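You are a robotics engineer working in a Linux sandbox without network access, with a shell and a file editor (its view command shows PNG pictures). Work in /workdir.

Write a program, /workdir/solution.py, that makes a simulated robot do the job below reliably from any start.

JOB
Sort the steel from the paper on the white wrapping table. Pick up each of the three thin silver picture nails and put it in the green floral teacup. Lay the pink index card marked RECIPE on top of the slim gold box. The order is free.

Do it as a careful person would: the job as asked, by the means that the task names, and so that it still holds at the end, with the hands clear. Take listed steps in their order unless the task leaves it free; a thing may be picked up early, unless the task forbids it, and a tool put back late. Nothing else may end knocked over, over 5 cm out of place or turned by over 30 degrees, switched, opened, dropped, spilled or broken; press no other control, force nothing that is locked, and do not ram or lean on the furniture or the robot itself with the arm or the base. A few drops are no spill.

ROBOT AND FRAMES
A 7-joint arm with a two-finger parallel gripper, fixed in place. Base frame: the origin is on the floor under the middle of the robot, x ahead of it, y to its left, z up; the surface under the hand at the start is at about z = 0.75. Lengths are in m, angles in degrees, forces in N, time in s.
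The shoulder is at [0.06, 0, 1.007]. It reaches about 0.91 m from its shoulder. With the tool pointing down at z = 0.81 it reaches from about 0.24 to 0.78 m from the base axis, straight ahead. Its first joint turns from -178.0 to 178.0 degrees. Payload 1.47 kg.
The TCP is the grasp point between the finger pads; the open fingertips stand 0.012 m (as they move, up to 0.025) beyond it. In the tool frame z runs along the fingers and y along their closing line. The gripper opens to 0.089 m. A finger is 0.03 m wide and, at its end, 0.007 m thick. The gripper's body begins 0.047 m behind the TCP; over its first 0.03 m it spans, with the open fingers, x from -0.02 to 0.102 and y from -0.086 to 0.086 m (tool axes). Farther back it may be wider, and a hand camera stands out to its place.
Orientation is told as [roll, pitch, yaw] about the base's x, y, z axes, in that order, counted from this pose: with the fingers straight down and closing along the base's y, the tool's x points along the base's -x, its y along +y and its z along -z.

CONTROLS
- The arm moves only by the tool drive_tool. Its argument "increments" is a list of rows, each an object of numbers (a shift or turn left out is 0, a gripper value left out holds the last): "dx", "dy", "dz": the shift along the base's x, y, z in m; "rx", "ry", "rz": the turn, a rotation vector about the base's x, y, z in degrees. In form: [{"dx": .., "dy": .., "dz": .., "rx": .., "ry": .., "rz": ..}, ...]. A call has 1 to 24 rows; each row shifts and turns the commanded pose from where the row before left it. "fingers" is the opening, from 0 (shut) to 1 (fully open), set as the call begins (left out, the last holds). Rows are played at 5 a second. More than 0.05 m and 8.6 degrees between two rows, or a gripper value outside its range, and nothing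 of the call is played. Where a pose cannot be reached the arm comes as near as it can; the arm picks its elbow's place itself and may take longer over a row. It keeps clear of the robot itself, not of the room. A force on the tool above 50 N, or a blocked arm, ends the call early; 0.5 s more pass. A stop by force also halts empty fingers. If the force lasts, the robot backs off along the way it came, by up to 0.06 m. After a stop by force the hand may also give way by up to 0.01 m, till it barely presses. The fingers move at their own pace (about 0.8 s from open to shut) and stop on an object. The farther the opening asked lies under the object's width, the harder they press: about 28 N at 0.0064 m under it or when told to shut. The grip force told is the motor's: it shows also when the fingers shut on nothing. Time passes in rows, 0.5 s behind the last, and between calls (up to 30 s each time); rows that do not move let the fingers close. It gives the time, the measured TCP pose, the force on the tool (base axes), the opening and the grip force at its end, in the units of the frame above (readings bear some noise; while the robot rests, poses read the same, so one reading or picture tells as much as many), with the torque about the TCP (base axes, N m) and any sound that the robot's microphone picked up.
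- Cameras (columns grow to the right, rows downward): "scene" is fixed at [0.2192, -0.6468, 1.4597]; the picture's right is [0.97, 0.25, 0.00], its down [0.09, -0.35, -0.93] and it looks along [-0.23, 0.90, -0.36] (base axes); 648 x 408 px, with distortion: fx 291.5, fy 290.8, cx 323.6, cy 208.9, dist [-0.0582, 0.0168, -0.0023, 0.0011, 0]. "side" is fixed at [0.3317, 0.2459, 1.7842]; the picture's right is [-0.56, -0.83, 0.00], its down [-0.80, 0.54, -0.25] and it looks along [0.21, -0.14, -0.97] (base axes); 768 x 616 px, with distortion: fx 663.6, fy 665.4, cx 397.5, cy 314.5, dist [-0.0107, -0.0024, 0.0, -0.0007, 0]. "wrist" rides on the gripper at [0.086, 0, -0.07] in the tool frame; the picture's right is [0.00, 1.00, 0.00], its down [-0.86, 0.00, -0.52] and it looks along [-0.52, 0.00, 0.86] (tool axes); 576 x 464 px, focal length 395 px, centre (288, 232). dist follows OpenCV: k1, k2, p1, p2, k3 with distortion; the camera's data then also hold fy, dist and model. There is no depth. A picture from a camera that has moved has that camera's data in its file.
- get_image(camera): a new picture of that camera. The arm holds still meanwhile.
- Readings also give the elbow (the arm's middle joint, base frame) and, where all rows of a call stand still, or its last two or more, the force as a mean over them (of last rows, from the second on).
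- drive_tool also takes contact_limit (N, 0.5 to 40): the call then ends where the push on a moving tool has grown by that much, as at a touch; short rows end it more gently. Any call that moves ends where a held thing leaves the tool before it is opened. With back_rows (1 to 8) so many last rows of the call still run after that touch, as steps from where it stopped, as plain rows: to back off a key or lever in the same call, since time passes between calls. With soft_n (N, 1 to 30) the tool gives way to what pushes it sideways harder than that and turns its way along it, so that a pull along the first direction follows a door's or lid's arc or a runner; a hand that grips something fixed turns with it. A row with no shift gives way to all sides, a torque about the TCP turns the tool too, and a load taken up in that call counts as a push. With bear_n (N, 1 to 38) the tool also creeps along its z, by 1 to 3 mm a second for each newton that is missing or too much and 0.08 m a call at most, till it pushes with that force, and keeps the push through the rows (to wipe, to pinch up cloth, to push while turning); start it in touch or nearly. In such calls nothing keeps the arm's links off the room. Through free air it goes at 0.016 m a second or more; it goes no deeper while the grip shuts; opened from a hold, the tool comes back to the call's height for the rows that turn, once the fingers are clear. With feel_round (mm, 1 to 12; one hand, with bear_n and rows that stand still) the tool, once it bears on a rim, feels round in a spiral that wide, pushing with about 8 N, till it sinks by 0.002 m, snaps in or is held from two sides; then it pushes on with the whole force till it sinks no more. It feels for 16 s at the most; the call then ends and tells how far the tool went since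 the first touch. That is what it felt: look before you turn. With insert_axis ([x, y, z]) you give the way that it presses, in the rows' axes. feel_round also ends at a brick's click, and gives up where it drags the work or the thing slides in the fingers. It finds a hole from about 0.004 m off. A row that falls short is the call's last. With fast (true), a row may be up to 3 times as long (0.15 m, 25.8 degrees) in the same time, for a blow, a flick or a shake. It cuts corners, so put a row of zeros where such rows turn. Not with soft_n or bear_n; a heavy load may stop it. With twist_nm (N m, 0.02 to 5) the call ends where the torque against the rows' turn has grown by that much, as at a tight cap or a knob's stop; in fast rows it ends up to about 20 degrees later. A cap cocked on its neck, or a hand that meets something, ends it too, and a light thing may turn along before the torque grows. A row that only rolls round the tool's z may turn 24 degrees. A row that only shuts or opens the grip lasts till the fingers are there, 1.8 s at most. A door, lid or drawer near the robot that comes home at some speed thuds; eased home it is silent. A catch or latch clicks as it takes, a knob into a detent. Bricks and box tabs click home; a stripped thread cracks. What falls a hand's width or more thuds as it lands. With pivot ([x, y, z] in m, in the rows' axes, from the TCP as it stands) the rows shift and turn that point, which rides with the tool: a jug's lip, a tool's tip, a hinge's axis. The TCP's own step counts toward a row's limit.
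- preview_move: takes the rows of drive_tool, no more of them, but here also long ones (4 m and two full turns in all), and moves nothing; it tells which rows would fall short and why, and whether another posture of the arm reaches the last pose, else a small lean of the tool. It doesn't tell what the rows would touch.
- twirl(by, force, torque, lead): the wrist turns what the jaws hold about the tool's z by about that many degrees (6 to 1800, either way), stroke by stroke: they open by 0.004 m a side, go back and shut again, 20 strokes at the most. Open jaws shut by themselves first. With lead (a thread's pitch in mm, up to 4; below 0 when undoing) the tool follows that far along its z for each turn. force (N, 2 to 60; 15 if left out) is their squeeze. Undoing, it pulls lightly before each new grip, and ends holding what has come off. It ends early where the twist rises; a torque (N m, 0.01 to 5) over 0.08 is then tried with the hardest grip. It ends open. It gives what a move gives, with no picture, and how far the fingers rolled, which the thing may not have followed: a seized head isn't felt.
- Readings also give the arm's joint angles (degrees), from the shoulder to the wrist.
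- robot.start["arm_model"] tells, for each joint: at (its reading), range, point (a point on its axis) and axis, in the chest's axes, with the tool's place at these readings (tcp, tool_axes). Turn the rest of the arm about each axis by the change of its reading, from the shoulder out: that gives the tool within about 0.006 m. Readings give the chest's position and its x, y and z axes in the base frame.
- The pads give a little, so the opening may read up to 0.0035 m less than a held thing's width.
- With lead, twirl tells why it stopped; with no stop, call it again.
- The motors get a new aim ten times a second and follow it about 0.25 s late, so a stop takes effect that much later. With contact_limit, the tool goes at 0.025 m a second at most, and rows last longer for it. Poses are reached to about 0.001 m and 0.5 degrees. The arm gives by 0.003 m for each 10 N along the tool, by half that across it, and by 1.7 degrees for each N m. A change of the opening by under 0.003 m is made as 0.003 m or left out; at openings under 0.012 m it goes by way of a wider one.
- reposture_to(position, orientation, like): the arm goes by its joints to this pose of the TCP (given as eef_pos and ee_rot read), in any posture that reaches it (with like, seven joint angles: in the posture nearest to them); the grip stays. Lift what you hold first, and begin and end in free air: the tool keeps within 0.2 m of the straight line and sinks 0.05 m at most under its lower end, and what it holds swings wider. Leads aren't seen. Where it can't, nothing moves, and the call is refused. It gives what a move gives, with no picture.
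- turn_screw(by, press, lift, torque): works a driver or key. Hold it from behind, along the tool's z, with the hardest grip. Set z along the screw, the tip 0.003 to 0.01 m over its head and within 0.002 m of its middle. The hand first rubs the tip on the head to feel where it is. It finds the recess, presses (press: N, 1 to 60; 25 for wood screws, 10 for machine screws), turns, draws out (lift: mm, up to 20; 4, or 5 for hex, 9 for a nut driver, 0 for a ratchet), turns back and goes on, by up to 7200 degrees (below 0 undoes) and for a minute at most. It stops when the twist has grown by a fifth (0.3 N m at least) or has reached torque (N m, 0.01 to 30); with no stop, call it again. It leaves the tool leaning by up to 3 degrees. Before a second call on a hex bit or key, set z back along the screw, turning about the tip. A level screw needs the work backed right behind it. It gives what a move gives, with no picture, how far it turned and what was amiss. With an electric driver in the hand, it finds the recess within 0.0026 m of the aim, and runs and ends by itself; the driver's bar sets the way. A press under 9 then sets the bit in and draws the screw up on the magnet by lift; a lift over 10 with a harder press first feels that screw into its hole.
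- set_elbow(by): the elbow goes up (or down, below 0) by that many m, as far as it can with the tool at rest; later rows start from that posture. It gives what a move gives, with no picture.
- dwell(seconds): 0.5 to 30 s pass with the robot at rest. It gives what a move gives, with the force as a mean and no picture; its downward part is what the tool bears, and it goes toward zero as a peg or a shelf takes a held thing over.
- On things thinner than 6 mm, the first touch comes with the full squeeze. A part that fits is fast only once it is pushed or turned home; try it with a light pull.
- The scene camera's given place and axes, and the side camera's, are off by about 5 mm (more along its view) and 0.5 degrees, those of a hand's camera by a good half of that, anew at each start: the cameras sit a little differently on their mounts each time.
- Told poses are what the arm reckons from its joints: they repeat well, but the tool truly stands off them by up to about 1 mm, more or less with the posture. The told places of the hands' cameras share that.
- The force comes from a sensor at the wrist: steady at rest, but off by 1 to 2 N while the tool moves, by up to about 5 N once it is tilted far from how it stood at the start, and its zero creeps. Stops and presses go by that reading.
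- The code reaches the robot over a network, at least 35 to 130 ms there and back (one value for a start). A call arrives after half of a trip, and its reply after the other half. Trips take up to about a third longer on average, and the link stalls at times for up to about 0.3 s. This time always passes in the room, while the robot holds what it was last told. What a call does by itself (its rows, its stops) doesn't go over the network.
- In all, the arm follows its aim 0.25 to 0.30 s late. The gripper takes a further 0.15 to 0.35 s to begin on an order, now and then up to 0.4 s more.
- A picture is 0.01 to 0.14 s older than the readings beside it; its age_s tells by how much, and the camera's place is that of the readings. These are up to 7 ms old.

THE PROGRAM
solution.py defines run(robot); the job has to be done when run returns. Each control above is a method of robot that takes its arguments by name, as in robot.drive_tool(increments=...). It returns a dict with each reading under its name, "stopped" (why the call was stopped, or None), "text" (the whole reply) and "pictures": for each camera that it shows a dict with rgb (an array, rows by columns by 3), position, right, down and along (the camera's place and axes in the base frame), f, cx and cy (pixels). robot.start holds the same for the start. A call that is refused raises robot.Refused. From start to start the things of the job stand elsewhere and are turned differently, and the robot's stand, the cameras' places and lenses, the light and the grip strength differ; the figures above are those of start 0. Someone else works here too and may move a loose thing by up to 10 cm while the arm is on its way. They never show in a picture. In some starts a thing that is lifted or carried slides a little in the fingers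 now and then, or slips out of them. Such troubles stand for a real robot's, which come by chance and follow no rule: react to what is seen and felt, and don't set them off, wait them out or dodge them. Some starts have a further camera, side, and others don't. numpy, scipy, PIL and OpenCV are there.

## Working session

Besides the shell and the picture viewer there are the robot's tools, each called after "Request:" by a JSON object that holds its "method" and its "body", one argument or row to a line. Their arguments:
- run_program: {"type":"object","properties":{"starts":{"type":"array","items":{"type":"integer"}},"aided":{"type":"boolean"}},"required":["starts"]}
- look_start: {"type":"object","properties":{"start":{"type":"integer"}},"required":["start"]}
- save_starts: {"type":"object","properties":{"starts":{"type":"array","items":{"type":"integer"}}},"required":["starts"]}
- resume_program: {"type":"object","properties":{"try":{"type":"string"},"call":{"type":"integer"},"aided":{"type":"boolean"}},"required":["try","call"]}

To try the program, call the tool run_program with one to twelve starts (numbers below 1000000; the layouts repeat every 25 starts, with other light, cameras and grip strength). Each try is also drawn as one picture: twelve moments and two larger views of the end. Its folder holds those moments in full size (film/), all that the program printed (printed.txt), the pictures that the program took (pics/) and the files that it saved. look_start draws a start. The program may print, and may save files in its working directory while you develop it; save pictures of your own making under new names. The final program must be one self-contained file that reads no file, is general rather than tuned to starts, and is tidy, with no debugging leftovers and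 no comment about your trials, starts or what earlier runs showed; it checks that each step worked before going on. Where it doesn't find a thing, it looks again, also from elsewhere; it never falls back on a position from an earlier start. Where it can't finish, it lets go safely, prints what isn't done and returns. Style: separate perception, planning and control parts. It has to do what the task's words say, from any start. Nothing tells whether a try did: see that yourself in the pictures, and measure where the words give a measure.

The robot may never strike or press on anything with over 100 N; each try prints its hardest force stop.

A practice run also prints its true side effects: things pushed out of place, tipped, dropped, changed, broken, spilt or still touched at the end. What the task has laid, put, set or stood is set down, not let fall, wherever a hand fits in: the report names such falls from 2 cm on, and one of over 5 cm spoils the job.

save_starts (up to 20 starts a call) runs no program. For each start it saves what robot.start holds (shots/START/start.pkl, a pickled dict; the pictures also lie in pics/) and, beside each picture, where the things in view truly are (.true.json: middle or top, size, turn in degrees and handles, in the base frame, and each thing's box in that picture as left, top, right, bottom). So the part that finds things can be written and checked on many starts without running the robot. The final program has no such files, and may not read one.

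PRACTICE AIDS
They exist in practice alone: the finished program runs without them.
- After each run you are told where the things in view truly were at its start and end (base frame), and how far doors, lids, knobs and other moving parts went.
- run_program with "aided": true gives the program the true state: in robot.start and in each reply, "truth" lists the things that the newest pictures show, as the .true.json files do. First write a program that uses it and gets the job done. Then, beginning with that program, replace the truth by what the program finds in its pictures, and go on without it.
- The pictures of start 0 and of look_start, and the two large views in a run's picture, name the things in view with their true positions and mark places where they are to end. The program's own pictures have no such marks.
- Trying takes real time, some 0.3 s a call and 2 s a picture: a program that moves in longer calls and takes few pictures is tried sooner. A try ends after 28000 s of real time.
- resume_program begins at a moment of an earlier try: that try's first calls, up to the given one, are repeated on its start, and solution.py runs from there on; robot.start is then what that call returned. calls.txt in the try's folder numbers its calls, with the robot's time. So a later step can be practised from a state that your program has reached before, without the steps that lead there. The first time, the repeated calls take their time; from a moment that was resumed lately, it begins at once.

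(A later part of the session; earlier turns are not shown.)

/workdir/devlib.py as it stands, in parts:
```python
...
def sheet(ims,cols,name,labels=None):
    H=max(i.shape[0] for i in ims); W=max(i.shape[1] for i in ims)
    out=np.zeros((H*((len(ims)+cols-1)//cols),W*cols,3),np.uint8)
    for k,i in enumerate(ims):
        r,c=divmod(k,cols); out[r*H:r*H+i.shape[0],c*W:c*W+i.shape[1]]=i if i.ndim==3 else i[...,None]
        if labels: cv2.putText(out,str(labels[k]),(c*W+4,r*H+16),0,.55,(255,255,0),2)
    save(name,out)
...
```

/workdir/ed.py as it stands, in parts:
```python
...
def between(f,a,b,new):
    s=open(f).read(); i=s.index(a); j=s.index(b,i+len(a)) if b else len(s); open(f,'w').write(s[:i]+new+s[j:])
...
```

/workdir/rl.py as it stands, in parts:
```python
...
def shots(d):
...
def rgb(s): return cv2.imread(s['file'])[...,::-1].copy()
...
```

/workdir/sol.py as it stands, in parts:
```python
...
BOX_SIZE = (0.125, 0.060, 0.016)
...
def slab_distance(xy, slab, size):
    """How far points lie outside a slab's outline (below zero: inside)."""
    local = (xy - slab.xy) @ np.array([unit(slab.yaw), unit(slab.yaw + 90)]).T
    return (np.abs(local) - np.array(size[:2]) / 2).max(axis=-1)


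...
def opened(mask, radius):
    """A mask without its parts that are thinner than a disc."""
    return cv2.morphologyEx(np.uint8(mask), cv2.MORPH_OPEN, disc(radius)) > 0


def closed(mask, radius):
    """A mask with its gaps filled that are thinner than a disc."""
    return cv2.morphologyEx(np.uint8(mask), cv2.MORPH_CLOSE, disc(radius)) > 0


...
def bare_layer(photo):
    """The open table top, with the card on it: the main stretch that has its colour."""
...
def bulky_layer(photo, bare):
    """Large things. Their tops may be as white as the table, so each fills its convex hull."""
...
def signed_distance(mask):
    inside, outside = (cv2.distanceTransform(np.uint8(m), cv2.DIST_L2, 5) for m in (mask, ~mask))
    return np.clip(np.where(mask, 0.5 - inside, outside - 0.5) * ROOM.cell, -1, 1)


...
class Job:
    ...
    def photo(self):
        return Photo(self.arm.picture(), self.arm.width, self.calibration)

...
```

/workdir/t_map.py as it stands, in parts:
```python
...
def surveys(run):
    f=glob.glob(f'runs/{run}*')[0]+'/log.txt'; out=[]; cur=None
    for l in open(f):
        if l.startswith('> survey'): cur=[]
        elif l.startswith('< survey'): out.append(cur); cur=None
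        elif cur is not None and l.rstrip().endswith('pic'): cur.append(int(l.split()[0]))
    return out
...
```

```bash
cd /workdir && cat src/g_control.py src/h_job.py
```

```text
# ======================================================================================
# Control
# ======================================================================================

class Setback(Exception):
    """A step did not work; the job looks again and tries anew."""


class Arm:
    """The robot's controls, in terms of hand poses."""

    def __init__(self, robot):
        self.robot, self.reading = robot, robot.start
        self.opening = self.width / FULL_OPENING
        self.load = None

    @property
    def width(self):
        return self.reading["gripper_width"]

    @property
    def pose(self):
        turn = Rotation.from_euler("xyz", self.reading["ee_rot"], degrees=True) * HALF_TURN
        heading, dip, roll = turn.as_euler("ZYX", degrees=True)
        return np.r_[self.reading["eef_pos"], heading, -dip, roll]

    def picture(self):
        return self.robot.get_image(camera="wrist")["pictures"]["wrist"]

    def square_up(self, pose):
        """Take up a pose on the spot, with the elbow and the wrist in one upright plane."""
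        joints = self.reading["joint angles"]
        turn = Rotation.from_matrix(tool_axes(pose) * [-1, 1, -1])
        self.reading = self.robot.reposture_to(
            position=pose[:3].tolist(), orientation=turn.as_euler("xyz", degrees=True).tolist(),
            like=[azimuth(pose), joints[1], 0, joints[3], 0, joints[5], 0])

    def face_outward(self):
        """Turn the camera away from the robot; from there the wrist can turn far both ways."""
        self.square_up(np.r_[self.pose[:3], azimuth(self.pose), 0, 0])

    def tidy_posture(self):
        if abs(self.reading["joint angles"][2]) > 25:
            with contextlib.suppress(self.robot.Refused):
                self.square_up(self.pose)

    def rows(self, poses):
        return [dict(zip(("dx", "dy", "dz", "rx", "ry", "rz"), map(float, row)))
                for row in increments([self.pose, *poses])]

    def can_follow(self, poses):
        spaced = poses[::-1][::len(poses) // MAX_ROWS + 1][::-1]
        try:
            return "fall short" not in self.robot.preview_move(increments=self.rows(spaced))["text"]
        except self.robot.Refused:
            return False

    def follow(self, poses, **options):
        """Drive through poses; tells whether something stopped the hand on the way."""
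        rows = self.rows(poses)
        for first in range(0, len(rows), MAX_ROWS):
            self.reading = self.robot.drive_tool(increments=rows[first:first + MAX_ROWS], **options)
            self.check_load()
            if self.reading["stopped"]:
                return True
        return False

    def move(self, goal, step=0.04):
        if self.follow(sweep(self.pose, goal, step)):
            raise Setback("the hand was stopped")

    def rise(self):
        """Lift the hand straight up till the fingers are clear of the cup's height."""
        lack = RIM_Z + 0.05 - self.pose[2]
        if lack > 0.005:
            self.move(drawn_into_reach(raised(self.pose, lack)), 0.02)

    def travel(self, goal, table, opening=None):
        """Go to a pose over the things on the table, setting empty fingers on the way."""
        options = {}
        if opening is not None and opening != self.opening:
            self.rise()
            self.opening = options["fingers"] = opening
        for _ in range(3):
            path = self.route_to(goal, table)
            if path and self.follow(path, **options):
                raise Setback("the hand was stopped")
            if alike(self.pose, goal):
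                return
        raise Setback("a pose is out of reach")

    def route_to(self, goal, table):
        return route(self.pose, goal, table, hand_hull(self.opening), self.load)

    def feel_to(self, goal, limit=3.0):
        """Creep toward a pose; tells whether the hand touched something first."""
        return self.follow(sweep(self.pose, goal, 0.0052), contact_limit=limit)

    def touch_table(self, pose):
        """Lower the fingertips till they touch, and make sure that it is the table."""
        touched = self.feel_to(raised(pose, -0.006))
        if not touched or self.pose[2] > pose[2] + 0.0035:
            raise Setback("the fingers did not land on the bare table")

    def slide(self, move, height, limit):
        """Go on along the table at a height over the touch; tells whether something was in the way."""
        lift = self.pose[2] + height - move.pose[2]
        return self.follow([raised(pose, lift) for pose in (move.pose, *move.onward)], contact_limit=limit)

    def grip(self, opening):
        self.opening = opening
        self.reading = self.robot.drive_tool(increments=[{"dx": 0.0}], fingers=opening)

    def pinch(self, thickness, outline):
        """Shut the fingers on a thing of a known thickness, whose outline then rides along."""
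        opening = self.opening
        self.grip(0.0)
        if not 0.5 * thickness < self.width < thickness + 0.003:
            self.grip(opening)
            raise Setback("the fingers did not get hold of it")
        self.load = outline

    def release(self, *openings):
        self.check_load()
        self.load = None
        for opening in openings:
            self.grip(opening)

    def check_load(self):
        if self.load is not None and self.width < 0.001:
            self.load = None
            raise Setback("it slipped out of the fingers")


# ======================================================================================
# The job
# ======================================================================================

class Job:
    """Looks, plans and acts, and keeps what is known of the table."""

    def __init__(self, robot):
        self.arm = Arm(robot)
        self.failures = (Setback, robot.Refused)
        self.calibration = self.table = self.edge = self.cup = self.box = self.card = None
        self.loose_nails, self.failed_poses = [], []
        self.surveys, self.nails_in_cup, self.card_on_box = 0, 0, False

    # ---- looking ----

    def photo(self):
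        return Photo(self.arm.picture(), self.arm.width, self.calibration)

    def go_to_view(self, pose):
        pose = drawn_into_reach(raised(pose, headroom(pose, self.table, hand_hull(1.0), 0.03)))
        self.arm.travel(pose, self.table, 1.0 if self.arm.load is None else None)
        self.arm.tidy_posture()

    def look_at(self, xy, height=0.27):
        """A picture of a spot from above. If the cup shows in it, its place is renewed."""
        self.go_to_view(view_pose(xy, height))
        photo = self.photo()
        cup = find_cup([photo])
        if cup and cup.score > 0.035:
            self.cup = cup
            self.table.set_cup(cup)
        return photo

    def survey(self):
        """Look over the whole table and renew all that is known of it."""
        self.surveys += 1
        shots = []
        for pose in survey_poses(self.surveys - 1):
            self.go_to_view(pose)
            shots.append((self.arm.picture(), self.arm.width))
        self.calibration = self.calibration or calibrate([picture for picture, _ in shots])
        photos = [Photo(*shot, self.calibration) for shot in shots]
        self.edge = find_edge(photos) or self.edge
        if self.edge is None:
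            raise Setback("the table's edge is not to be found")
        self.cup, self.box, self.card = find_cup(photos), find_box(photos) or self.box, find_card(photos)
        self.table = TableMap(photos, self.edge, self.cup, self.box, self.card, self.table)
        self.loose_nails = self.nails_in(photos)

    def nails_in(self, photos):
        return [nail for nail in find_nails(photos, self.table.cup, self.edge)
                if ROOM.read(self.table.to_tall, nail.xy, 1.0) > -0.03]

    def look_for(self, name, find):
        """Find a thing anew from right above: where it was, else around there, else anywhere."""
        for _ in range(4):
            if getattr(self, name) is None:
                self.survey()
                continue
            spot = getattr(self, name).xy
            for height in (0.27, 0.38, 0.27):
                photo = self.look_at(spot, height)
                thing = find([photo])
                if thing and distance(thing.xy, spot) < 0.04:
                    setattr(self, name, thing)
                    return photo
                spot = thing.xy if thing else spot
            setattr(self, name, None)
        raise Setback(f"the {name} is not to be found")

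    def look_for_cup(self):
        photo = self.look_for("cup", find_cup)
        self.table.set_cup(self.cup)
        return photo

    def look_for_card(self):
        photo = self.look_for("card", find_card)
        if self.table.inset(self.card.xy) < 0.06:
            self.table.edge = find_edge([photo]) or self.edge
        return photo

    def look_for_nail(self, nail):
        """Look at a nail from close by, and from other sides till two sightings agree."""
        sightings = [nail]
        for back, aside in ((0, 0), (0.03, 0.05), (0.03, -0.05), (0.06, 0)):
            bearing = azimuth(nail.xy)
            photo = self.look_at(nail.xy - back * unit(bearing) + aside * unit(bearing + 90))
            near = [other for other in self.nails_in([photo]) if distance(other.xy, nail.xy) < 0.13]
            if near:
                nail = min(near, key=lambda other: mismatch(other, sightings[-1]))
                if any(mismatch(nail, other) < 0.016 for other in sightings):
                    return nail
                sightings.append(nail)
        if len(sightings) == 1:
            raise Setback("a nail is no longer where it was")
        return nail

    # ---- steps that all moves share ----

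    def approach(self, moves, hover):
        """Hover over the best move that has not failed before and that the robot can reach."""
        untried = (move for move in moves if not any(alike(move.pose, pose) for pose in self.failed_poses))
        for move in itertools.islice(untried, 25):
            above = raised(move.pose, hover)
            if self.arm.can_follow([*self.arm.route_to(above, self.table), move.pose, *move.onward]):
                self.arm.travel(above, self.table, move.opening)
                return move
        raise Setback("no pose for it is in reach")

    @contextlib.contextmanager
    def trying(self, move):
        """Note a move that fails, so that the next try takes another."""
        try:
            yield
        except Setback:
            self.failed_poses.append(move.pose)
            raise

    def attempt(self, step, *arguments):
        """Run a step. If it fails, say why and get the hand empty and clear."""
        try:
            step(*arguments)
            return True
        except self.failures as failure:
            print("Setback:", failure)
            self.recover()
            return False

    def recover(self):
        for step in (self.arm.rise, self.put_back, self.arm.rise):
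            with contextlib.suppress(*self.failures):
                step()

    def put_back(self):
        """Set whatever is still held down on a free spot of the table."""
        if self.arm.load is None:
            return
        held_level = self.arm.pose[5] < -45
        spot = free_spot(self.table, self.arm.pose)
        middle = self.arm.load.mean(axis=0)
        if held_level:
            pose = level_pose(middle, [*spot, TABLE_Z + 0.044], azimuth(spot) - 45, CARD_PITCH + 12)
        else:
            pose = pose_placing(middle, [*spot, NAIL_Z], azimuth(spot))
        self.arm.travel(raised(pose, 0.03), self.table)
        self.arm.feel_to(pose)
        self.arm.release(*((0.3, 0.6, 1.0) if held_level else (0.2,)))
        if held_level:
            self.arm.move(shifted(pose, -0.05 * unit(pose[3] - 90)), 0.01)

    # ---- nails ----

    def sort_nails(self):
        """Move the nails till a look over the table shows no more of them."""
        idle_rounds = 0
        for _ in range(8):
            before = self.nails_in_cup
            for nail in sorted(self.loose_nails[:NAIL_COUNT + 1], key=lambda nail: nail.length):
                if not self.attempt(self.move_nail, nail, idle_rounds > 0):
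                    self.attempt(self.move_nail, nail, idle_rounds > 0)
            self.attempt(self.survey)
            idle_rounds = idle_rounds + 1 if self.nails_in_cup == before else 0
            if idle_rounds > 2 or (self.nails_in_cup >= NAIL_COUNT and (idle_rounds or not self.loose_nails)):
                return

    def move_nail(self, nail, in_any_order):
        """Put a nail into the cup. A long one would stand in the way there, so it waits for the others."""
        if self.cup is None:
            self.look_for_cup()
        nail = self.look_for_nail(nail)
        if nail.length >= LONG_NAIL and self.nails_in_cup < NAIL_COUNT - 1 and not in_any_order:
            return
        grasp = self.pick_nail(nail)
        self.lower_into_cup(nail, grasp)
        self.arm.release(0.16)
        self.arm.move(raised(self.arm.pose, 0.06), 0.015)
        for other in self.nails_in([self.look_for_cup()]):
            if distance(other.xy, self.cup.xy) < 0.09 and not any(same_nail(other, n) for n in self.loose_nails):
                raise Setback("the nail came down beside the cup")
        self.nails_in_cup += 1

    def pick_nail(self, nail):
        grasp = self.approach(nail_grasps(nail, self.table), 0.03)
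        along = unit(nail.yaw) @ tool_axes(grasp.pose)[:2]
        with self.trying(grasp):
            self.arm.touch_table(grasp.pose)
            self.arm.pinch(NAIL_THICKNESS, grasp.middle + np.outer([-0.5, 0, 0.5], along) * nail.length)
        self.arm.move(raised(self.arm.pose, 0.03), 0.01)
        return grasp

    def lower_into_cup(self, nail, grasp):
        for _ in range(4):
            self.look_for_cup()
            pose = self.approach(nail_releases(nail, grasp, self.cup, self.table), 0.06).pose
            if rim_in_place(self.photo(), self.cup):
                self.arm.feel_to(pose, 2.5)
                if self.arm.pose[2] < pose[2] + 0.02 and rim_in_place(self.photo(), self.cup):
                    return
                self.arm.move(raised(pose, 0.06), 0.015)
            self.failed_poses.append(pose)
        raise Setback("the nail could not be lowered into the cup")

    # ---- card ----

    def lay_card(self):
        for _ in range(6):
            if self.attempt(self.move_card):
                return

    def move_card(self):
        if self.box is None:
            self.look_for("box", find_box)
        if not self.check_card():
            self.dock_card()
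            self.lower_onto_box(self.take_card())
            if not self.check_card():
                self.survey()
                raise Setback("the card does not lie on the box")

    def dock_card(self):
        """Push the card, stroke by stroke, till one end juts over the table's edge."""
        pushable = True
        for _ in range(16):
            if docked(self.card.xy, self.card.yaw, self.table, slack=1.0):
                return
            stroke = plan_stroke(self.card, self.table) if pushable else None
            if stroke is None:
                self.drag()
            pushable = stroke is None or self.attempt(self.push, stroke)
            self.look_for_card()
        raise Setback("the card did not get to the edge")

    def drag(self):
        move = self.approach(card_drags(self.card, self.table), 0.045)
        if self.arm.feel_to(raised(move.pose, -0.004)):
            self.arm.slide(move, -0.0012, 12)
            self.card = self.card._replace(xy=self.card.xy + 0.7 * (self.arm.pose - move.pose)[:2])

    def push(self, stroke):
        move = self.approach(card_pushes(self.card, stroke, self.table), 0.03)
        self.arm.touch_table(move.pose)
        blocked = self.arm.slide(move, 0.0005, 10)
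        xy, bearing = arc(self.card.xy, stroke.bearing, stroke.curvature, np.array(stroke.length))
        self.card = self.card._replace(xy=xy)
        self.arm.move(raised(shifted(self.arm.pose, -0.004 * unit(bearing)), 0.004))
        if blocked:
            raise Setback("the push was blocked")

    def take_card(self):
        grasp = card_grasp(self.card, self.table)
        ahead = unit(grasp.pose[3] - 90)
        before = shifted(grasp.pose, -0.05 * ahead)
        self.arm.travel(level_pose(np.zeros(3), raised(before, 0.11)[:3], before[3] - 90, 35), self.table,
                        grasp.opening)
        card = find_card([self.photo()])
        if card is None or distance(card.xy, self.card.xy) > 0.015:
            raise Setback("the card has moved")
        self.arm.move(raised(before, 0.07))
        self.arm.move(before, 0.02)
        try:
            self.arm.feel_to(grasp.pose)
            self.arm.pinch(CARD_SIZE[2], held_card(grasp.middle))
        except Setback:
            self.arm.move(before, 0.01)
            raise
        self.arm.move(raised(self.arm.pose, 0.04), 0.01)
        return grasp

    def lower_onto_box(self, grasp):
        for _ in range(5):
            pose = self.approach(card_releases(grasp.middle, self.box, self.table), 0.04).pose
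            if not self.box_in_place():
                continue
            self.arm.feel_to(pose, 2.0)
            if self.arm.pose[2] < pose[2] + 0.012:
                self.arm.release(0.3, 0.6, 1.0)
                self.arm.move(shifted(self.arm.pose, -0.04 * unit(pose[3] - 90)), 0.01)
                self.card = self.card._replace(xy=self.box.xy)
                return
            self.failed_poses.append(pose)
        raise Setback("the card could not be lowered onto the box")

    def box_in_place(self):
        """Look past the held card at the box; if it is not where it was, find it anew."""
        box = find_box([self.photo()])
        if box and distance(box.xy, self.box.xy) < 0.01 and abs(wrap(box.yaw - self.box.yaw, 180)) < 12:
            return True
        pose = shifted(self.arm.pose, -0.06 * unit(self.arm.pose[3] - 90))
        self.arm.travel(drawn_into_reach(raised(pose, 0.1)), self.table)
        self.box = find_box([self.photo()]) or box
        if self.box is None:
            raise Setback("the box is not to be found")
        return False

    def check_card(self):
        """The card has to lie over the box, and to look as large as it would at that height."""
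        card = find_card([self.look_for_card()], TABLE_Z + BOX_SIZE[2])
        self.card_on_box = bool(card and card.score > self.card.score
                                and slab_distance(card.xy, self.box, BOX_SIZE) < -0.005)
        return self.card_on_box

    # ---- the whole ----

    def do(self):
        self.attempt(self.arm.face_outward)
        self.attempt(self.survey)
        self.sort_nails()
        self.lay_card()
        self.recover()

    def report(self):
        missing = max(NAIL_COUNT - self.nails_in_cup, 0)
        if missing:
            print(f"Not done: {missing} of the nails are not known to be in the cup.")
        if not self.card_on_box:
            print("Not done: the card does not lie on the gold box.")
        if self.card_on_box and not missing:
            print("Done: the nails are in the cup and the card lies on the gold box.")


def run(robot):
    job = Job(robot)
    job.do()
    job.report()
```

```bash
cd /workdir && cat src/b_photo.py src/c_nails.py src/d_things.py; cat t_map3.py t_map.py rl.py ed.py dev.sh build.sh
```

```text
# ======================================================================================
# Perception
# ======================================================================================

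Calibration = namedtuple("Calibration", "white shift")
UNCALIBRATED = Calibration(np.zeros(3), np.zeros(3))


class Grid:
    """A raster over a level patch of the room: rows run along x, columns along y."""

    def __init__(self, low, high, cell):
        self.low, self.cell = np.array(low, float), cell
        self.shape = tuple(np.maximum(np.ceil((np.array(high) - self.low) / cell), 2).astype(int))

    @classmethod
    def around(cls, xy, radius, cell):
        return cls(np.asarray(xy) - radius, np.asarray(xy) + radius, cell)

    def points(self):
        return self.place(np.stack(np.indices(self.shape), axis=-1))

    def place(self, index):
        return self.low + np.asarray(index) * self.cell

    def read(self, layer, xy, outside=0.0):
        index = np.rint((xy - self.low) / self.cell).astype(int)
        inside = ((index >= 0) & (index < self.shape)).all(axis=-1)
        index = np.clip(index, 0, np.array(self.shape) - 1)
        return np.where(inside, layer[index[..., 0], index[..., 1]], outside)


ROOM = Grid((0.0, -0.8), (1.05, 0.95), 0.004)


class Photo:
    """A wrist picture in log colour, which can be read at points of the room."""

    def __init__(self, picture, finger_width, calibration=UNCALIBRATED):
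        self.axes = np.array([picture["right"], picture["down"], picture["along"]], float)
        self.position = np.array(picture["position"], float) + calibration.shift @ self.axes
        self.focal, self.centre = picture["f"], np.array([picture["cx"], picture["cy"]])
        self.colour = np.float32(np.log(picture["rgb"] + 4.0) - calibration.white)
        self.clear = self._clear_of_fingers(finger_width, calibration.shift)

    def _clear_of_fingers(self, width, shift):
        slant = np.radians(CAMERA_SLANT)
        axes = np.array([[0, 1, 0], [-np.cos(slant), 0, -np.sin(slant)],
                         [-np.sin(slant), 0, np.cos(slant)]])
        inner, tip = width / 2, fingertip_reach(width)
        parts = [box_corners((-0.010, inner, tip - 0.02), (0.010, inner + 0.007, tip)),
                 box_corners((-0.016, inner, tip - 0.05), (0.016, inner + 0.012, tip - 0.018)),
                 box_corners((-0.012, inner, tip - 0.07), (0.012, inner + 0.04, tip - 0.055))]
        hidden = np.zeros(self.colour.shape[:2], np.uint8)
        for side, (a, b) in itertools.product((1, -1), ((0, 1), (1, 2))):
            seen = (np.vstack([parts[a], parts[b]]) * [1, side, 1] - CAMERA_IN_TOOL) @ axes.T - shift
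            pixels = self.centre + self.focal * seen[:, :2] / seen[:, 2:]
            cv2.fillConvexPoly(hidden, cv2.convexHull(pixels.astype(np.int32)), 1)
        return 1 - cv2.dilate(hidden, disc(10))

    def pixels(self, xy, z):
        offset = np.concatenate([xy - self.position[:2],
                                 np.full(xy.shape[:-1] + (1,), z - self.position[2])], axis=-1)
        seen = offset @ self.axes.T
        pixels = self.centre + self.focal * seen[..., :2] / np.maximum(seen[..., 2:], 1e-3)
        return np.where(seen[..., 2:] > 0.02, np.clip(pixels, -9999, 9999), -99).astype(np.float32)

    def read(self, layer, xy, z):
        """A picture-sized layer, read at a 2-D array of level points."""
        return cv2.remap(layer, self.pixels(xy, z), None, cv2.INTER_LINEAR,
                         borderMode=cv2.BORDER_REPLICATE)

    def sees(self, xy, z):
        return cv2.remap(self.clear, self.pixels(xy, z), None, cv2.INTER_NEAREST) > 0

    def pixels_across(self, length):
        return length * self.focal / (self.position[2] - TABLE_Z)

    def footprint(self, z, cell, limit=0.36):
        """A grid over what the picture shows of a level plane, near the camera."""
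        rows, columns = self.clear.shape
        corners = (box_corners((0, 0), (columns, rows)) - self.centre) / self.focal
        rays = np.c_[corners, np.ones(4)] @ self.axes
        reach = rays[:, :2] * (self.position[2] - z) / np.maximum(-rays[:, 2:], 0.05)
        hits = self.position[:2] + np.clip(reach, -limit, limit)
        return Grid(hits.min(axis=0), hits.max(axis=0), cell)

    def tints(self, blur=0.8):
        """Redness and blueness against the table's white, and the brightness against its light."""
        red, green, blue = cv2.split(cv2.GaussianBlur(self.colour, (0, 0), blur))
        light = (red + green + blue) / 3
        return red - green, blue - green, light - np.float32(np.percentile(light[::4, ::4], 90))


def disc(radius):
    return cv2.getStructuringElement(cv2.MORPH_ELLIPSE, (2 * radius + 1, 2 * radius + 1))


def opened(mask, radius):
    """A mask without its parts that are thinner than a disc."""
    return cv2.morphologyEx(np.uint8(mask), cv2.MORPH_OPEN, disc(radius)) > 0


def closed(mask, radius):
    """A mask with its gaps filled that are thinner than a disc."""
    return cv2.morphologyEx(np.uint8(mask), cv2.MORPH_CLOSE, disc(radius)) > 0


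def table_white(photos):
    """The colour cast of the table top: the commonest tint among the bright pixels."""
    samples = []
    for photo in photos:
        red, blue, light = (layer[photo.clear > 0][::7] for layer in photo.tints(2.0))
        samples.append(np.c_[red, blue][light > -0.35])
    samples = np.vstack(samples)
    tint = np.median(samples, axis=0)
    for spread in (0.15, 0.08, 0.05):
        near = np.abs(samples - tint).max(axis=1) < spread
        if near.any():
            tint = samples[near].mean(axis=0)
    return np.array([tint[0], 0.0, tint[1]])


def camera_shift(photos):
    """How far the camera sits off its told place, from where it sees the open fingertips."""
    dark = np.median([photo.tints()[2] for photo in photos], axis=0) < -0.6
    photo = photos[0]
    dark &= cv2.erode(photo.clear, disc(14)) == 0
    tips = []
    for side in (-1, 1):
        rows, columns = np.nonzero(dark & (side * (np.arange(dark.shape[1]) - photo.centre[0]) > 0))
        if len(rows) < 1000:
            return np.zeros(3)
        tips.append([columns[rows < rows.min() + 6].mean(), rows.min()])
    rays = (np.array(tips) - photo.centre) / photo.focal
    seen = np.r_[rays.mean(axis=0), 1] * FINGERTIP_SPACING / (rays[1, 0] - rays[0, 0])
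    shift = FINGERTIPS_IN_CAMERA - seen
    return shift if np.linalg.norm(shift) < 0.013 and abs(tips[0][1] - tips[1][1]) < 6 else np.zeros(3)


def calibrate(pictures):
    """Colour cast and camera place, from pictures of the table taken with the hand open."""
    photos = [Photo(picture, FULL_OPENING) for picture in pictures]
    return Calibration(table_white(photos), camera_shift(photos))


def mosaic(photos, layers, z):
    """Where on the room's grid any of the pictures has its layer set."""
    points = ROOM.points()
    return np.any([(photo.read(layer, points, z) > 0.5) & photo.sees(points, z)
                   for photo, layer in zip(photos, layers)], axis=0)


def strip(xy, yaw, along, across):
    """Level points in rows along a direction and columns across it."""
    return xy + along[:, None, None] * unit(yaw) + across[None, :, None] * unit(yaw + 90)


def steel_layer(photo):
    """High on grey steel and its shadow; the top's brown seams and chips cancel out."""
    red, blue, light = photo.tints(1.2)
    return blue - red - 0.25 * light


def ridge_seeds(photo, steel):
    """Places and directions where a short straight ridge of steel stands out."""
    grid = photo.footprint(NAIL_Z, 0.0015)
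    points = grid.points()
    flat = cv2.GaussianBlur(photo.read(steel, points, NAIL_Z), (0, 0), 0.8)
    offsets = (np.stack(np.indices((25, 25)), axis=-1) - 12) * grid.cell
    yaws = np.arange(0, 180, 9.0)
    responses = []
    for yaw in yaws:
        kernel = np.exp(-(offsets @ unit(yaw + 90) / grid.cell) ** 2)
        kernel *= np.abs(offsets @ unit(yaw)) < 0.016
        line = cv2.filter2D(flat, -1, np.float32(kernel / kernel.sum()))
        step = np.rint(unit(yaw + 90) * 0.008 / grid.cell).astype(int)
        responses.append(line - np.maximum(np.roll(line, step, (0, 1)), np.roll(line, -step, (0, 1))))
    best = np.max(responses, axis=0) * photo.sees(points, NAIL_Z)
    peaks = np.argwhere((best == ndimage.maximum_filter(best, 9)) & (best > 0.022))
    return [(grid.place(peak), yaws[np.argmax([r[tuple(peak)] for r in responses])]) for peak in peaks]


def trace_nail(photo, steel, xy, yaw):
    """Follow a ridge to both ends. It is a nail if it is as long as one and lies on the top."""
    along, across = np.arange(-100, 101) * 0.001, np.arange(-11, 12) * 0.001
    core, flanks = np.abs(across) < 0.0035, (across < -0.0075, across > 0.0075)
    for _ in range(3):
        patch = photo.read(steel, strip(xy, yaw, along, across), NAIL_Z)
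        ground = np.maximum(*(patch[:, flank].mean(axis=1) for flank in flanks))
        ridge = ndimage.gaussian_filter1d(patch[:, core].mean(axis=1) - ground, 1.5)
        strength = np.median(ridge[np.abs(along) < 0.015])
        gain = np.clip(ridge / max(strength, 0.01), 0, 1) - 0.45
        first, last = 100 - np.argmax(np.cumsum(gain[100::-1])), 100 + np.argmax(np.cumsum(gain[100:]))
        if last - first < 20:
            return None
        span = slice(first, last + 1)
        weight = np.maximum(patch[span] - ground[span, None] - strength / 3, 0) * (np.abs(across) < 0.007)
        mass = weight.sum(axis=1) + 1e-6
        slope, shift = np.polyfit(along[span], weight @ across / mass, 1, w=np.sqrt(mass))
        middle = along[span].mean()
        xy = xy + middle * unit(yaw) + (shift + slope * middle) * unit(yaw + 90)
        yaw += np.degrees(np.arctan(slope))
    nail = Item(xy, wrap(yaw, 180), along[last] - along[first], strength)
    even = np.percentile(ridge[span], 20) > 0.5 * strength
    return nail if even and NAIL_LENGTHS[0] < nail.length < NAIL_LENGTHS[1] else None


def looks_like_nail(photo, nail):
    """Wholly in view, grey rather than brown, and with table top on either side.

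    A seam may run along one side, so each side is judged by its brighter half.
    """
    along = np.linspace(-0.5, 0.5, 41) * (nail.length + 0.008)
    body, left, right = (strip(nail.xy, nail.yaw, along, np.arange(*span) * 0.001)
                         for span in ((-3, 4), (8, 16), (-15, -7)))
    shank = np.median(photo.read(photo.colour, body, NAIL_Z), axis=(0, 1))
    sides = [photo.read(photo.colour, side, NAIL_Z) for side in (left, right)]
    sides = np.array([np.median(side[side[..., 1] >= np.median(side[..., 1])], axis=0) for side in sides])
    change = shank - sides.mean(axis=0)
    return bool(photo.sees(body, NAIL_Z).all()
                and np.abs(sides - sides[:, [1]]).max() < 0.07
                and abs(sides[0, 1] - sides[1, 1]) < 0.3
                and np.abs(shank - shank[1]).max() < 0.09
                and change[0] - change[2] < 0.02 + 0.13 * abs(change[1]))


def find_nails(photos, cup, edge):
    """The nails that lie on the open table top, the clearest first."""
    sightings = []
    for photo in photos:
        steel, bare = steel_layer(photo), bare_layer(photo)
        for xy, yaw in ridge_seeds(photo, steel):
            if photo.read(bare, xy[None, None], NAIL_Z).item() < 0.5 or inset(xy, edge) < 0.012:
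                continue
            nail = trace_nail(photo, steel, xy, yaw)
            if (nail and nail.score > 0.029 and looks_like_nail(photo, nail)
                    and not behind_cup(photo, cup, nail.xy, 0.014)):
                sightings.append(nail)
    nails = []
    for nail in sorted(sightings, key=lambda n: -n.score * min(n.length, 0.042)):
        if not any(same_nail(nail, other) for other in nails):
            nails.append(nail)
    return nails


def mismatch(a, b):
    return distance(a.xy, b.xy) + abs(a.length - b.length)


def same_nail(a, b):
    offset = a.xy - b.xy
    return (abs(offset @ unit(b.yaw + 90)) < 0.006 and abs(offset @ unit(b.yaw)) < 0.03
            and abs(wrap(a.yaw - b.yaw, 180)) < 20)


def pink_layer(photo):
    red, blue, _ = photo.tints()
    mask = (red > 0.22) & (red < 0.62) & (blue > 0.1) & (blue < 0.9 * red + 0.03)
    return cv2.morphologyEx(np.float32(mask), cv2.MORPH_CLOSE, disc(5))


def gold_layer(photo):
    red, blue, _ = photo.tints()
    mask = (blue < -0.5) & (red > -0.03) & (red < 0.02 - 0.2 * blue)
    pattern = int(np.clip(photo.pixels_across(0.015), 4, 40))
    return cv2.morphologyEx(np.float32(mask), cv2.MORPH_CLOSE, disc(pattern))


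def green_layer(photo):
    return np.clip(-photo.tints(0.6)[0], -0.02, 0.1)


def fit_slab(photos, layers, size, top, xy):
    """The place of a flat block of known size whose outline best matches a coloured patch."""
    grid = Grid.around(xy, 0.11, 0.002)
    points = grid.points()
    views = []
    for photo, layer in zip(photos, layers):
        seen = photo.sees(points, top)
        patch = photo.read(layer, points, top)[seen]
        if patch.sum() > 20:
            foot_shift = (photo.position[:2] - xy) * size[2] / (photo.position[2] - top + size[2])
            views.append((points[seen], patch, foot_shift))

    def covers(place):
        axes = np.array([unit(place[2]), unit(place[2] + 90)]).T
        for seen_points, patch, foot_shift in views:
            shift = foot_shift @ axes
            local = (seen_points - place[:2]) @ axes - shift / 2
            outside = (np.abs(local) - (np.array(size[:2]) + np.abs(shift)) / 2).max(axis=1)
            yield np.clip(0.5 - outside / 0.003, 0, 1), patch

    def misfit(place):
        return sum(cover @ (1 - 2 * patch) for cover, patch in covers(place))

    def descend(start):
        simplex = np.vstack([start, start + np.diag([0.01, 0.01, 10])])
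        return optimize.minimize(misfit, start, method="Nelder-Mead",
                                 options=dict(initial_simplex=simplex, xatol=0.02, fatol=0.5))

    starts = sorted((np.r_[xy, yaw] for yaw in range(0, 180, 15)), key=misfit)[:2]
    best = min(map(descend, starts), key=lambda fit: fit.fun).x
    both, either, outline = np.array([(cover @ patch, np.maximum(cover, patch).sum(), cover.sum())
                                      for cover, patch in covers(best)]).T
    shown = min(outline.max() * grid.cell ** 2 / (0.8 * size[0] * size[1]), 1.0)
    return Item(best[:2], wrap(best[2], 180), size[0], shown * both.sum() / either.sum())


def find_slab(photos, colour_layer, size, base):
    layers = [colour_layer(photo) for photo in photos]
    top = base + size[2]
    patches = np.uint8(opened(mosaic(photos, layers, top), 2))
    _, _, measures, centres = cv2.connectedComponentsWithStats(patches)
    shares = measures[1:, cv2.CC_STAT_AREA] * ROOM.cell ** 2 / (size[0] * size[1])
    fits = [fit_slab(photos, layers, size, top, ROOM.place(centre[::-1]))
            for centre, share in zip(centres[1:], shares) if 0.3 < share < 2.0]
    return max((fit for fit in fits if fit.score > 0.5), key=lambda fit: fit.score, default=None)


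def find_card(photos, base=TABLE_Z):
    return find_slab(photos, pink_layer, CARD_SIZE, base)


def find_box(photos):
    return find_slab(photos, gold_layer, BOX_SIZE, TABLE_Z)


def find_cup(photos):
    """The cup by the thin green ring of its rim. Its yaw is the handle's bearing, if seen."""
    return max(filter(None, map(find_rim, photos)), key=lambda cup: cup.score, default=None)


def find_rim(photo):
    green = green_layer(photo)
    grid = photo.footprint(RIM_Z, 0.001, limit=0.3)
    points = grid.points()
    seen = np.float32(photo.sees(points, RIM_Z))
    flat = photo.read(green, points, RIM_Z) * seen
    radii = np.hypot(*(np.indices((103, 103)) - 51)) * grid.cell

    def ring_mean(radius):
        kernel = np.float32(np.exp(-((radii - radius) / 0.0015) ** 2))
        total, share = (cv2.filter2D(layer, -1, kernel / kernel.sum(), borderType=cv2.BORDER_CONSTANT)
                        for layer in (flat, seen))
        return total / np.maximum(share, 0.6)

    beside = np.maximum(ring_mean(CUP_RADIUS - 0.006), ring_mean(CUP_RADIUS + 0.009))
    response = ring_mean(CUP_RADIUS) - beside
    peak = np.unravel_index(np.argmax(response), response.shape)
    if response[peak] < 0.024:
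        return None
    xy, bearings = grid.place(peak), np.arange(0, 360, 5.0)
    spokes = xy + np.linspace(0.05, 0.058, 5)[:, None, None] * unit(bearings)
    handle = (photo.read(green, spokes, RIM_Z - 0.01) * photo.sees(spokes, RIM_Z - 0.01)).mean(axis=0)
    whole = photo.sees(xy + CUP_RADIUS * unit(bearings)[None], RIM_Z).mean()
    yaw = bearings[np.argmax(handle)] if handle.max() > 0.05 else None
    return Item(xy, yaw, 2 * CUP_RADIUS, response[peak] * whole)


def rim_in_place(photo, cup):
    """Whether a close picture shows green where the cup's rim should be."""
    rim = cup.xy + CUP_RADIUS * unit(np.arange(0, 360, 5.0))[None]
    near_green = cv2.dilate(cv2.GaussianBlur(green_layer(photo), (0, 0), 1.5), disc(14))
    seen = photo.sees(rim, RIM_Z) | (photo.read(photo.tints(3.0)[2], rim, RIM_Z) > -0.7)
    green = photo.read(near_green, rim, RIM_Z)[seen] > 0.05
    return green.sum() >= 24 and green.mean() > 0.75


def behind_cup(photo, cup, xy, margin):
    """Whether the line of sight to points of the table passes through the cup."""
    if cup is None:
        return np.zeros(xy.shape[:-1], bool)
    slant = (photo.position[:2] - xy) / (photo.position[2] - TABLE_Z)
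    return np.any([np.linalg.norm(xy + height * slant - cup.xy, axis=-1) < radius + margin
                   for height, radius in ((0.017, 0.03), (0.036, 0.036), (CUP_HEIGHT, 0.04))], axis=0)
import sys,cv2,numpy as np,devlib,time
from t_map import *
from multiprocessing import Pool
def one(run):
    S=rl.shots(run); T=None
    for k in (0,1):
        ph=[rl.photo(S[n]) for n in surveys(run)[k]]
        edge=find_edge(ph); cup=find_cup(ph); box=find_box(ph); card=find_card(ph)
        T=TableMap(ph,edge,cup,box,card,T)
    im=devlib.mapimg(T); mid=np.array([0,0,.066])
    dock=Item(np.array([edge.xy[0]+.031,.43]),0,0,0); g=card_grasp(dock,T)
    t=time.time(); pose=card_releases(mid,box,T)[0].pose
    path=route(raised(g.pose,.04),raised(pose,.04),T,hand_hull(0),held_card(mid)); t=time.time()-t
    for p in path[::3]+[path[-1]]: cv2.polylines(im,[cv2.convexHull(np.array([devlib.ix(q) for q in in_room(p,held_card(mid))]))],True,(255,0,255))
    for p in path: cv2.circle(im,devlib.ix(in_room(p,np.array([[0,0,-.25]]))[0]),1,(0,0,255))
    d=in_room(pose,mid[None])[0][:2]-box.xy
    print(run[-3:],round(pose[3]),np.round([-d@unit(pose[3]-90),d@unit(pose[3])],3),len(path),'zmax',round(max(p[2] for p in path),3),'t',round(t,1),flush=True)
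    return im[::-1,::-1].copy()
if __name__=='__main__':
    cv2.setNumThreads(1)
    with Pool(2) as p: ims=p.map(one,sys.argv[1:])
    devlib.sheet(ims,4,'view/a.png',[r[-3:] for r in sys.argv[1:]])
import rl,sol,numpy as np,cv2,devlib,sys,re,glob
from sol import *
def surveys(run):
    f=glob.glob(f'runs/{run}*')[0]+'/log.txt'; out=[]; cur=None
    for l in open(f):
        if l.startswith('> survey'): cur=[]
        elif l.startswith('< survey'): out.append(cur); cur=None
        elif cur is not None and l.rstrip().endswith('pic'): cur.append(int(l.split()[0]))
    return out
def table(run,k=-1):
    S=rl.shots(run); ph=[rl.photo(S[n]) for n in surveys(run)[k]]
    edge=find_edge(ph); cup=find_cup(ph); box=find_box(ph); card=find_card(ph)
    return TableMap(ph,edge,cup,box,card),ph,cup,box,card
if __name__=='__main__':
    ims=[]
    for run in sys.argv[1:]:
        T,ph,cup,box,card=table(run)
        mid=np.array([0,0,.07]); pose=card_releases(mid,box,T)[0].pose
        c=in_room(pose,mid[None])[0]; d=c[:2]-box.xy
        print(run,np.round(pose,3),'back/aside',np.round([-d@unit(pose[3]-90),d@unit(pose[3])],3))
        im=cv2.resize(devlib.mapimg(T),None,fx=6,fy=6,interpolation=0)
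        for p in in_room(pose,np.vstack([held_card(mid)])): cv2.circle(im,tuple(6*np.array(devlib.ix(p))+3),2,(0,0,255),-1)
        x,y=6*np.array(devlib.ix(box.xy)); im=np.pad(im,((300,300),(300,300),(0,0)))
        ims.append(im[y+300-200:y+300+200,x+300-220:x+300+180][::-1,::-1])
    devlib.sheet(ims,4,'view/a.png',[r[-3:] for r in sys.argv[1:]])
"""load the pictures that a dev run took"""
import pickle, glob, numpy as np, cv2, sol, devlib
def shots(d):
    d=glob.glob(f'/workdir/runs/{d}*')[0]
    S=pickle.load(open(f'{d}/shots.pkl','rb'))
    try: cal=sol.Calibration(*pickle.load(open(f'{d}/cal.pkl','rb')))
    except FileNotFoundError: cal=sol.UNCALIBRATED
    files=sorted(glob.glob(f'{d}/pics/*_wrist.png'))[-len(S):]
    out={}
    for s,f in zip(S,files):
        s['file']=f; s['cal']=cal; out[s['n']]=s
    return out
def rgb(s): return cv2.imread(s['file'])[...,::-1].copy()
def photo(s):
    p=dict(s['pic']); p['rgb']=rgb(s); q=sol.Photo(p,s['width'],s['cal']); q.rgb=p['rgb']; return q
def show(d,ns,name='view/a.png',cols=3):
    S=shots(d); devlib.sheet([rgb(S[n]) for n in ns],cols,name,ns)
def sub(f,a,b,n=1):
    s=open(f).read(); assert s.count(a)>=1,(f,a); assert n!=1 or s.count(a)==1,(f,a,s.count(a)); open(f,'w').write(s.replace(a,b))
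def between(f,a,b,new):
    s=open(f).read(); i=s.index(a); j=s.index(b,i+len(a)) if b else len(s); open(f,'w').write(s[:i]+new+s[j:])
A,B,C,D,T,F,G,H=[f'src/{x}.py' for x in 'a_common b_photo c_nails d_things e_table f_plan g_control h_job'.split()]
#!/bin/bash
cd /workdir; ./build.sh; cat sol.py devtail.py > solution.py
#!/bin/bash
cd /workdir; cat src/[a-z]_*.py > sol.py
```

```bash
cd /workdir && python3 - <<'E'
from ed import *
between(T,"        if earlier:\n            bare |=","        self.to_flat, self.to_tall =","""        self.unseen = on_top & ~known & ~near_cup
        if earlier:
            bare |= ~known & (earlier.to_flat > 0)
            bulky |= ~known & earlier.tall
            self.unseen &= earlier.unseen
        flat = opened(on_top & ~bare & (bulky | ~near_cup), 1)
        off_box = slab_distance(points, box, BOX_SIZE) > 0.015 if box else on_top
        labels, _ = ndimage.label(closed(opened(bulky & off_box, 2), 6))
        self.tall = closed(np.isin(labels, labels[opened(bulky & off_box, 10)]) & (labels > 0), 10) & off_box
        tall = self.tall | (signed_distance(opened(self.unseen, 10)) < -0.02)
""")
E
./build.sh && time python3 t_map3.py 015_start1{25,27,28,29,30,33,35,36} 016_start1{37..48}
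```

```text
129 36 [0.006 0.007] 34 zmax 0.891 t 0.1
125 37 [0.006 0.007] 32 zmax 0.891 t 0.1
130 36 [0.006 0.007] 32 zmax 0.891 t 0.1
127 37 [0.006 0.007] 30 zmax 0.891 t 0.1
133 35 [0.006 0.007] 34 zmax 0.891 t 0.1
128 36 [0.012 0.007] 29 zmax 0.891 t 0.1
135 37 [0.006 0.007] 30 zmax 0.891 t 0.1
138 37 [0.006 0.007] 32 zmax 0.891 t 0.1
136 35 [0.012 0.007] 31 zmax 0.891 t 0.1
139 35 [0.006 0.007] 34 zmax 0.891 t 0.1
137 35 [0.006 0.007] 34 zmax 0.891 t 0.2
140 37 [0.006 0.007] 30 zmax 0.891 t 0.1
141 36 [0.006 0.   ] 37 zmax 0.989 t 0.2
144 35 [0.012 0.   ] 37 zmax 0.989 t 0.1
142 38 [0.006 0.007] 32 zmax 0.891 t 0.2
145 36 [0.012 0.007] 29 zmax 0.891 t 0.1
143 35 [0.012 0.007] 45 zmax 0.891 t 0.2
146 35 [ 0.006 -0.   ] 37 zmax 0.989 t 0.1
147 36 [0.006 0.007] 38 zmax 0.991 t 0.1
148 36 [0.006 0.007] 32 zmax 0.891 t 0.1
real	1m36.265s
user	2m57.423s
sys	0m1.448s
```

View /workdir/view/a.png

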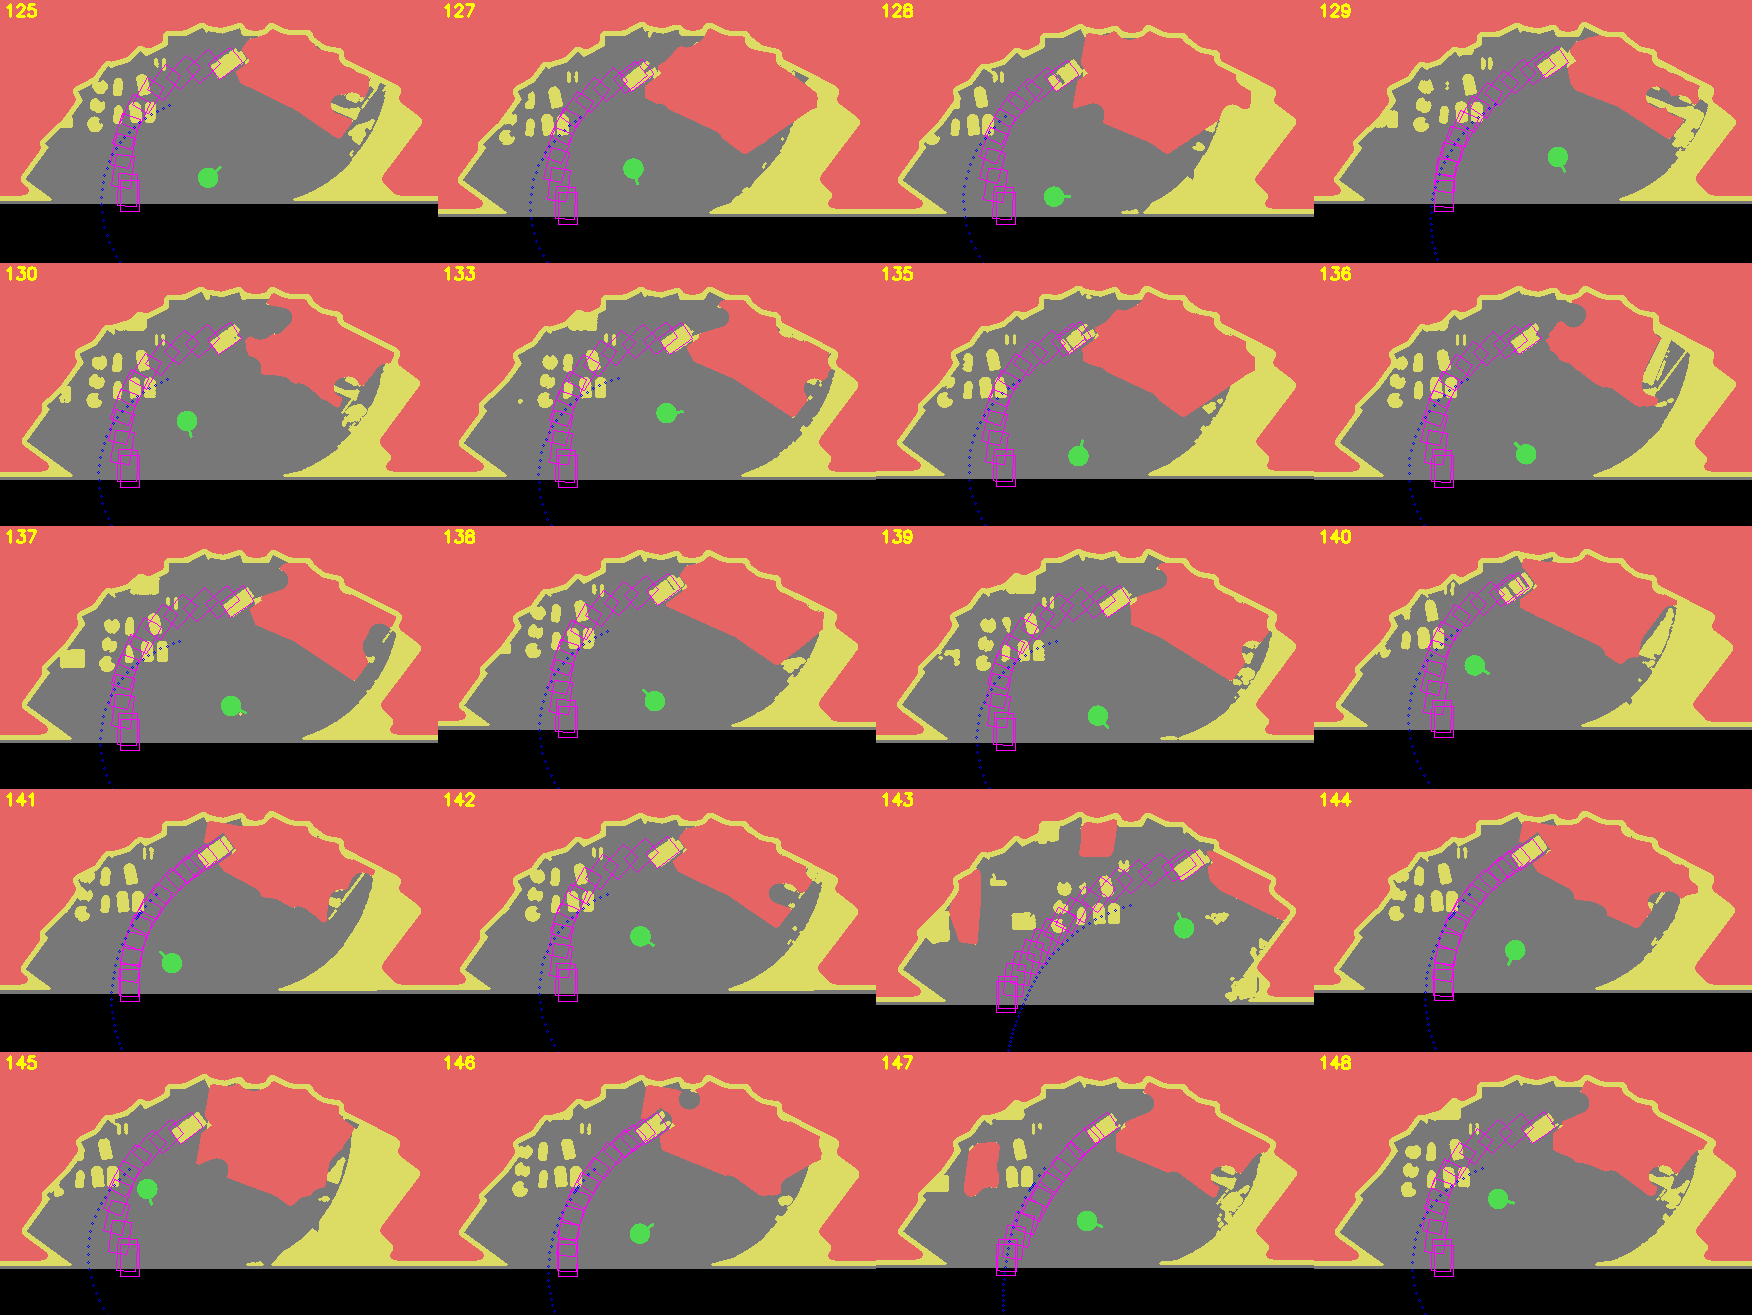

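```bash
cd /workdir && cat > t_hull2.py <<'E'
import sys,cv2,numpy as np,devlib
from t_map import *
ims=[];names=[]
for run in sys.argv[1:]:
    S=rl.shots(run)
    for k in (0,1):
      for n in surveys(run)[k][4:7]:
        ph=rl.photo(S[n]); b=bare_layer(ph); h=bulky_layer(ph,b)
        im=ph.rgb.copy()
        cs,_=cv2.findContours(np.uint8(h>0.5),cv2.RETR_LIST,cv2.CHAIN_APPROX_NONE)
        cv2.drawContours(im,cs,-1,(255,0,0),2)
        ims.append(cv2.resize(im,None,fx=.55,fy=.55,interpolation=cv2.INTER_AREA)); names.append(f'{run[-3:]} {n}')
devlib.sheet(ims,6,'view/a.png',names)
E
python3 t_hull2.py 016_start141 016_start144 016_start146 016_start147
```

```text
(no output)
```

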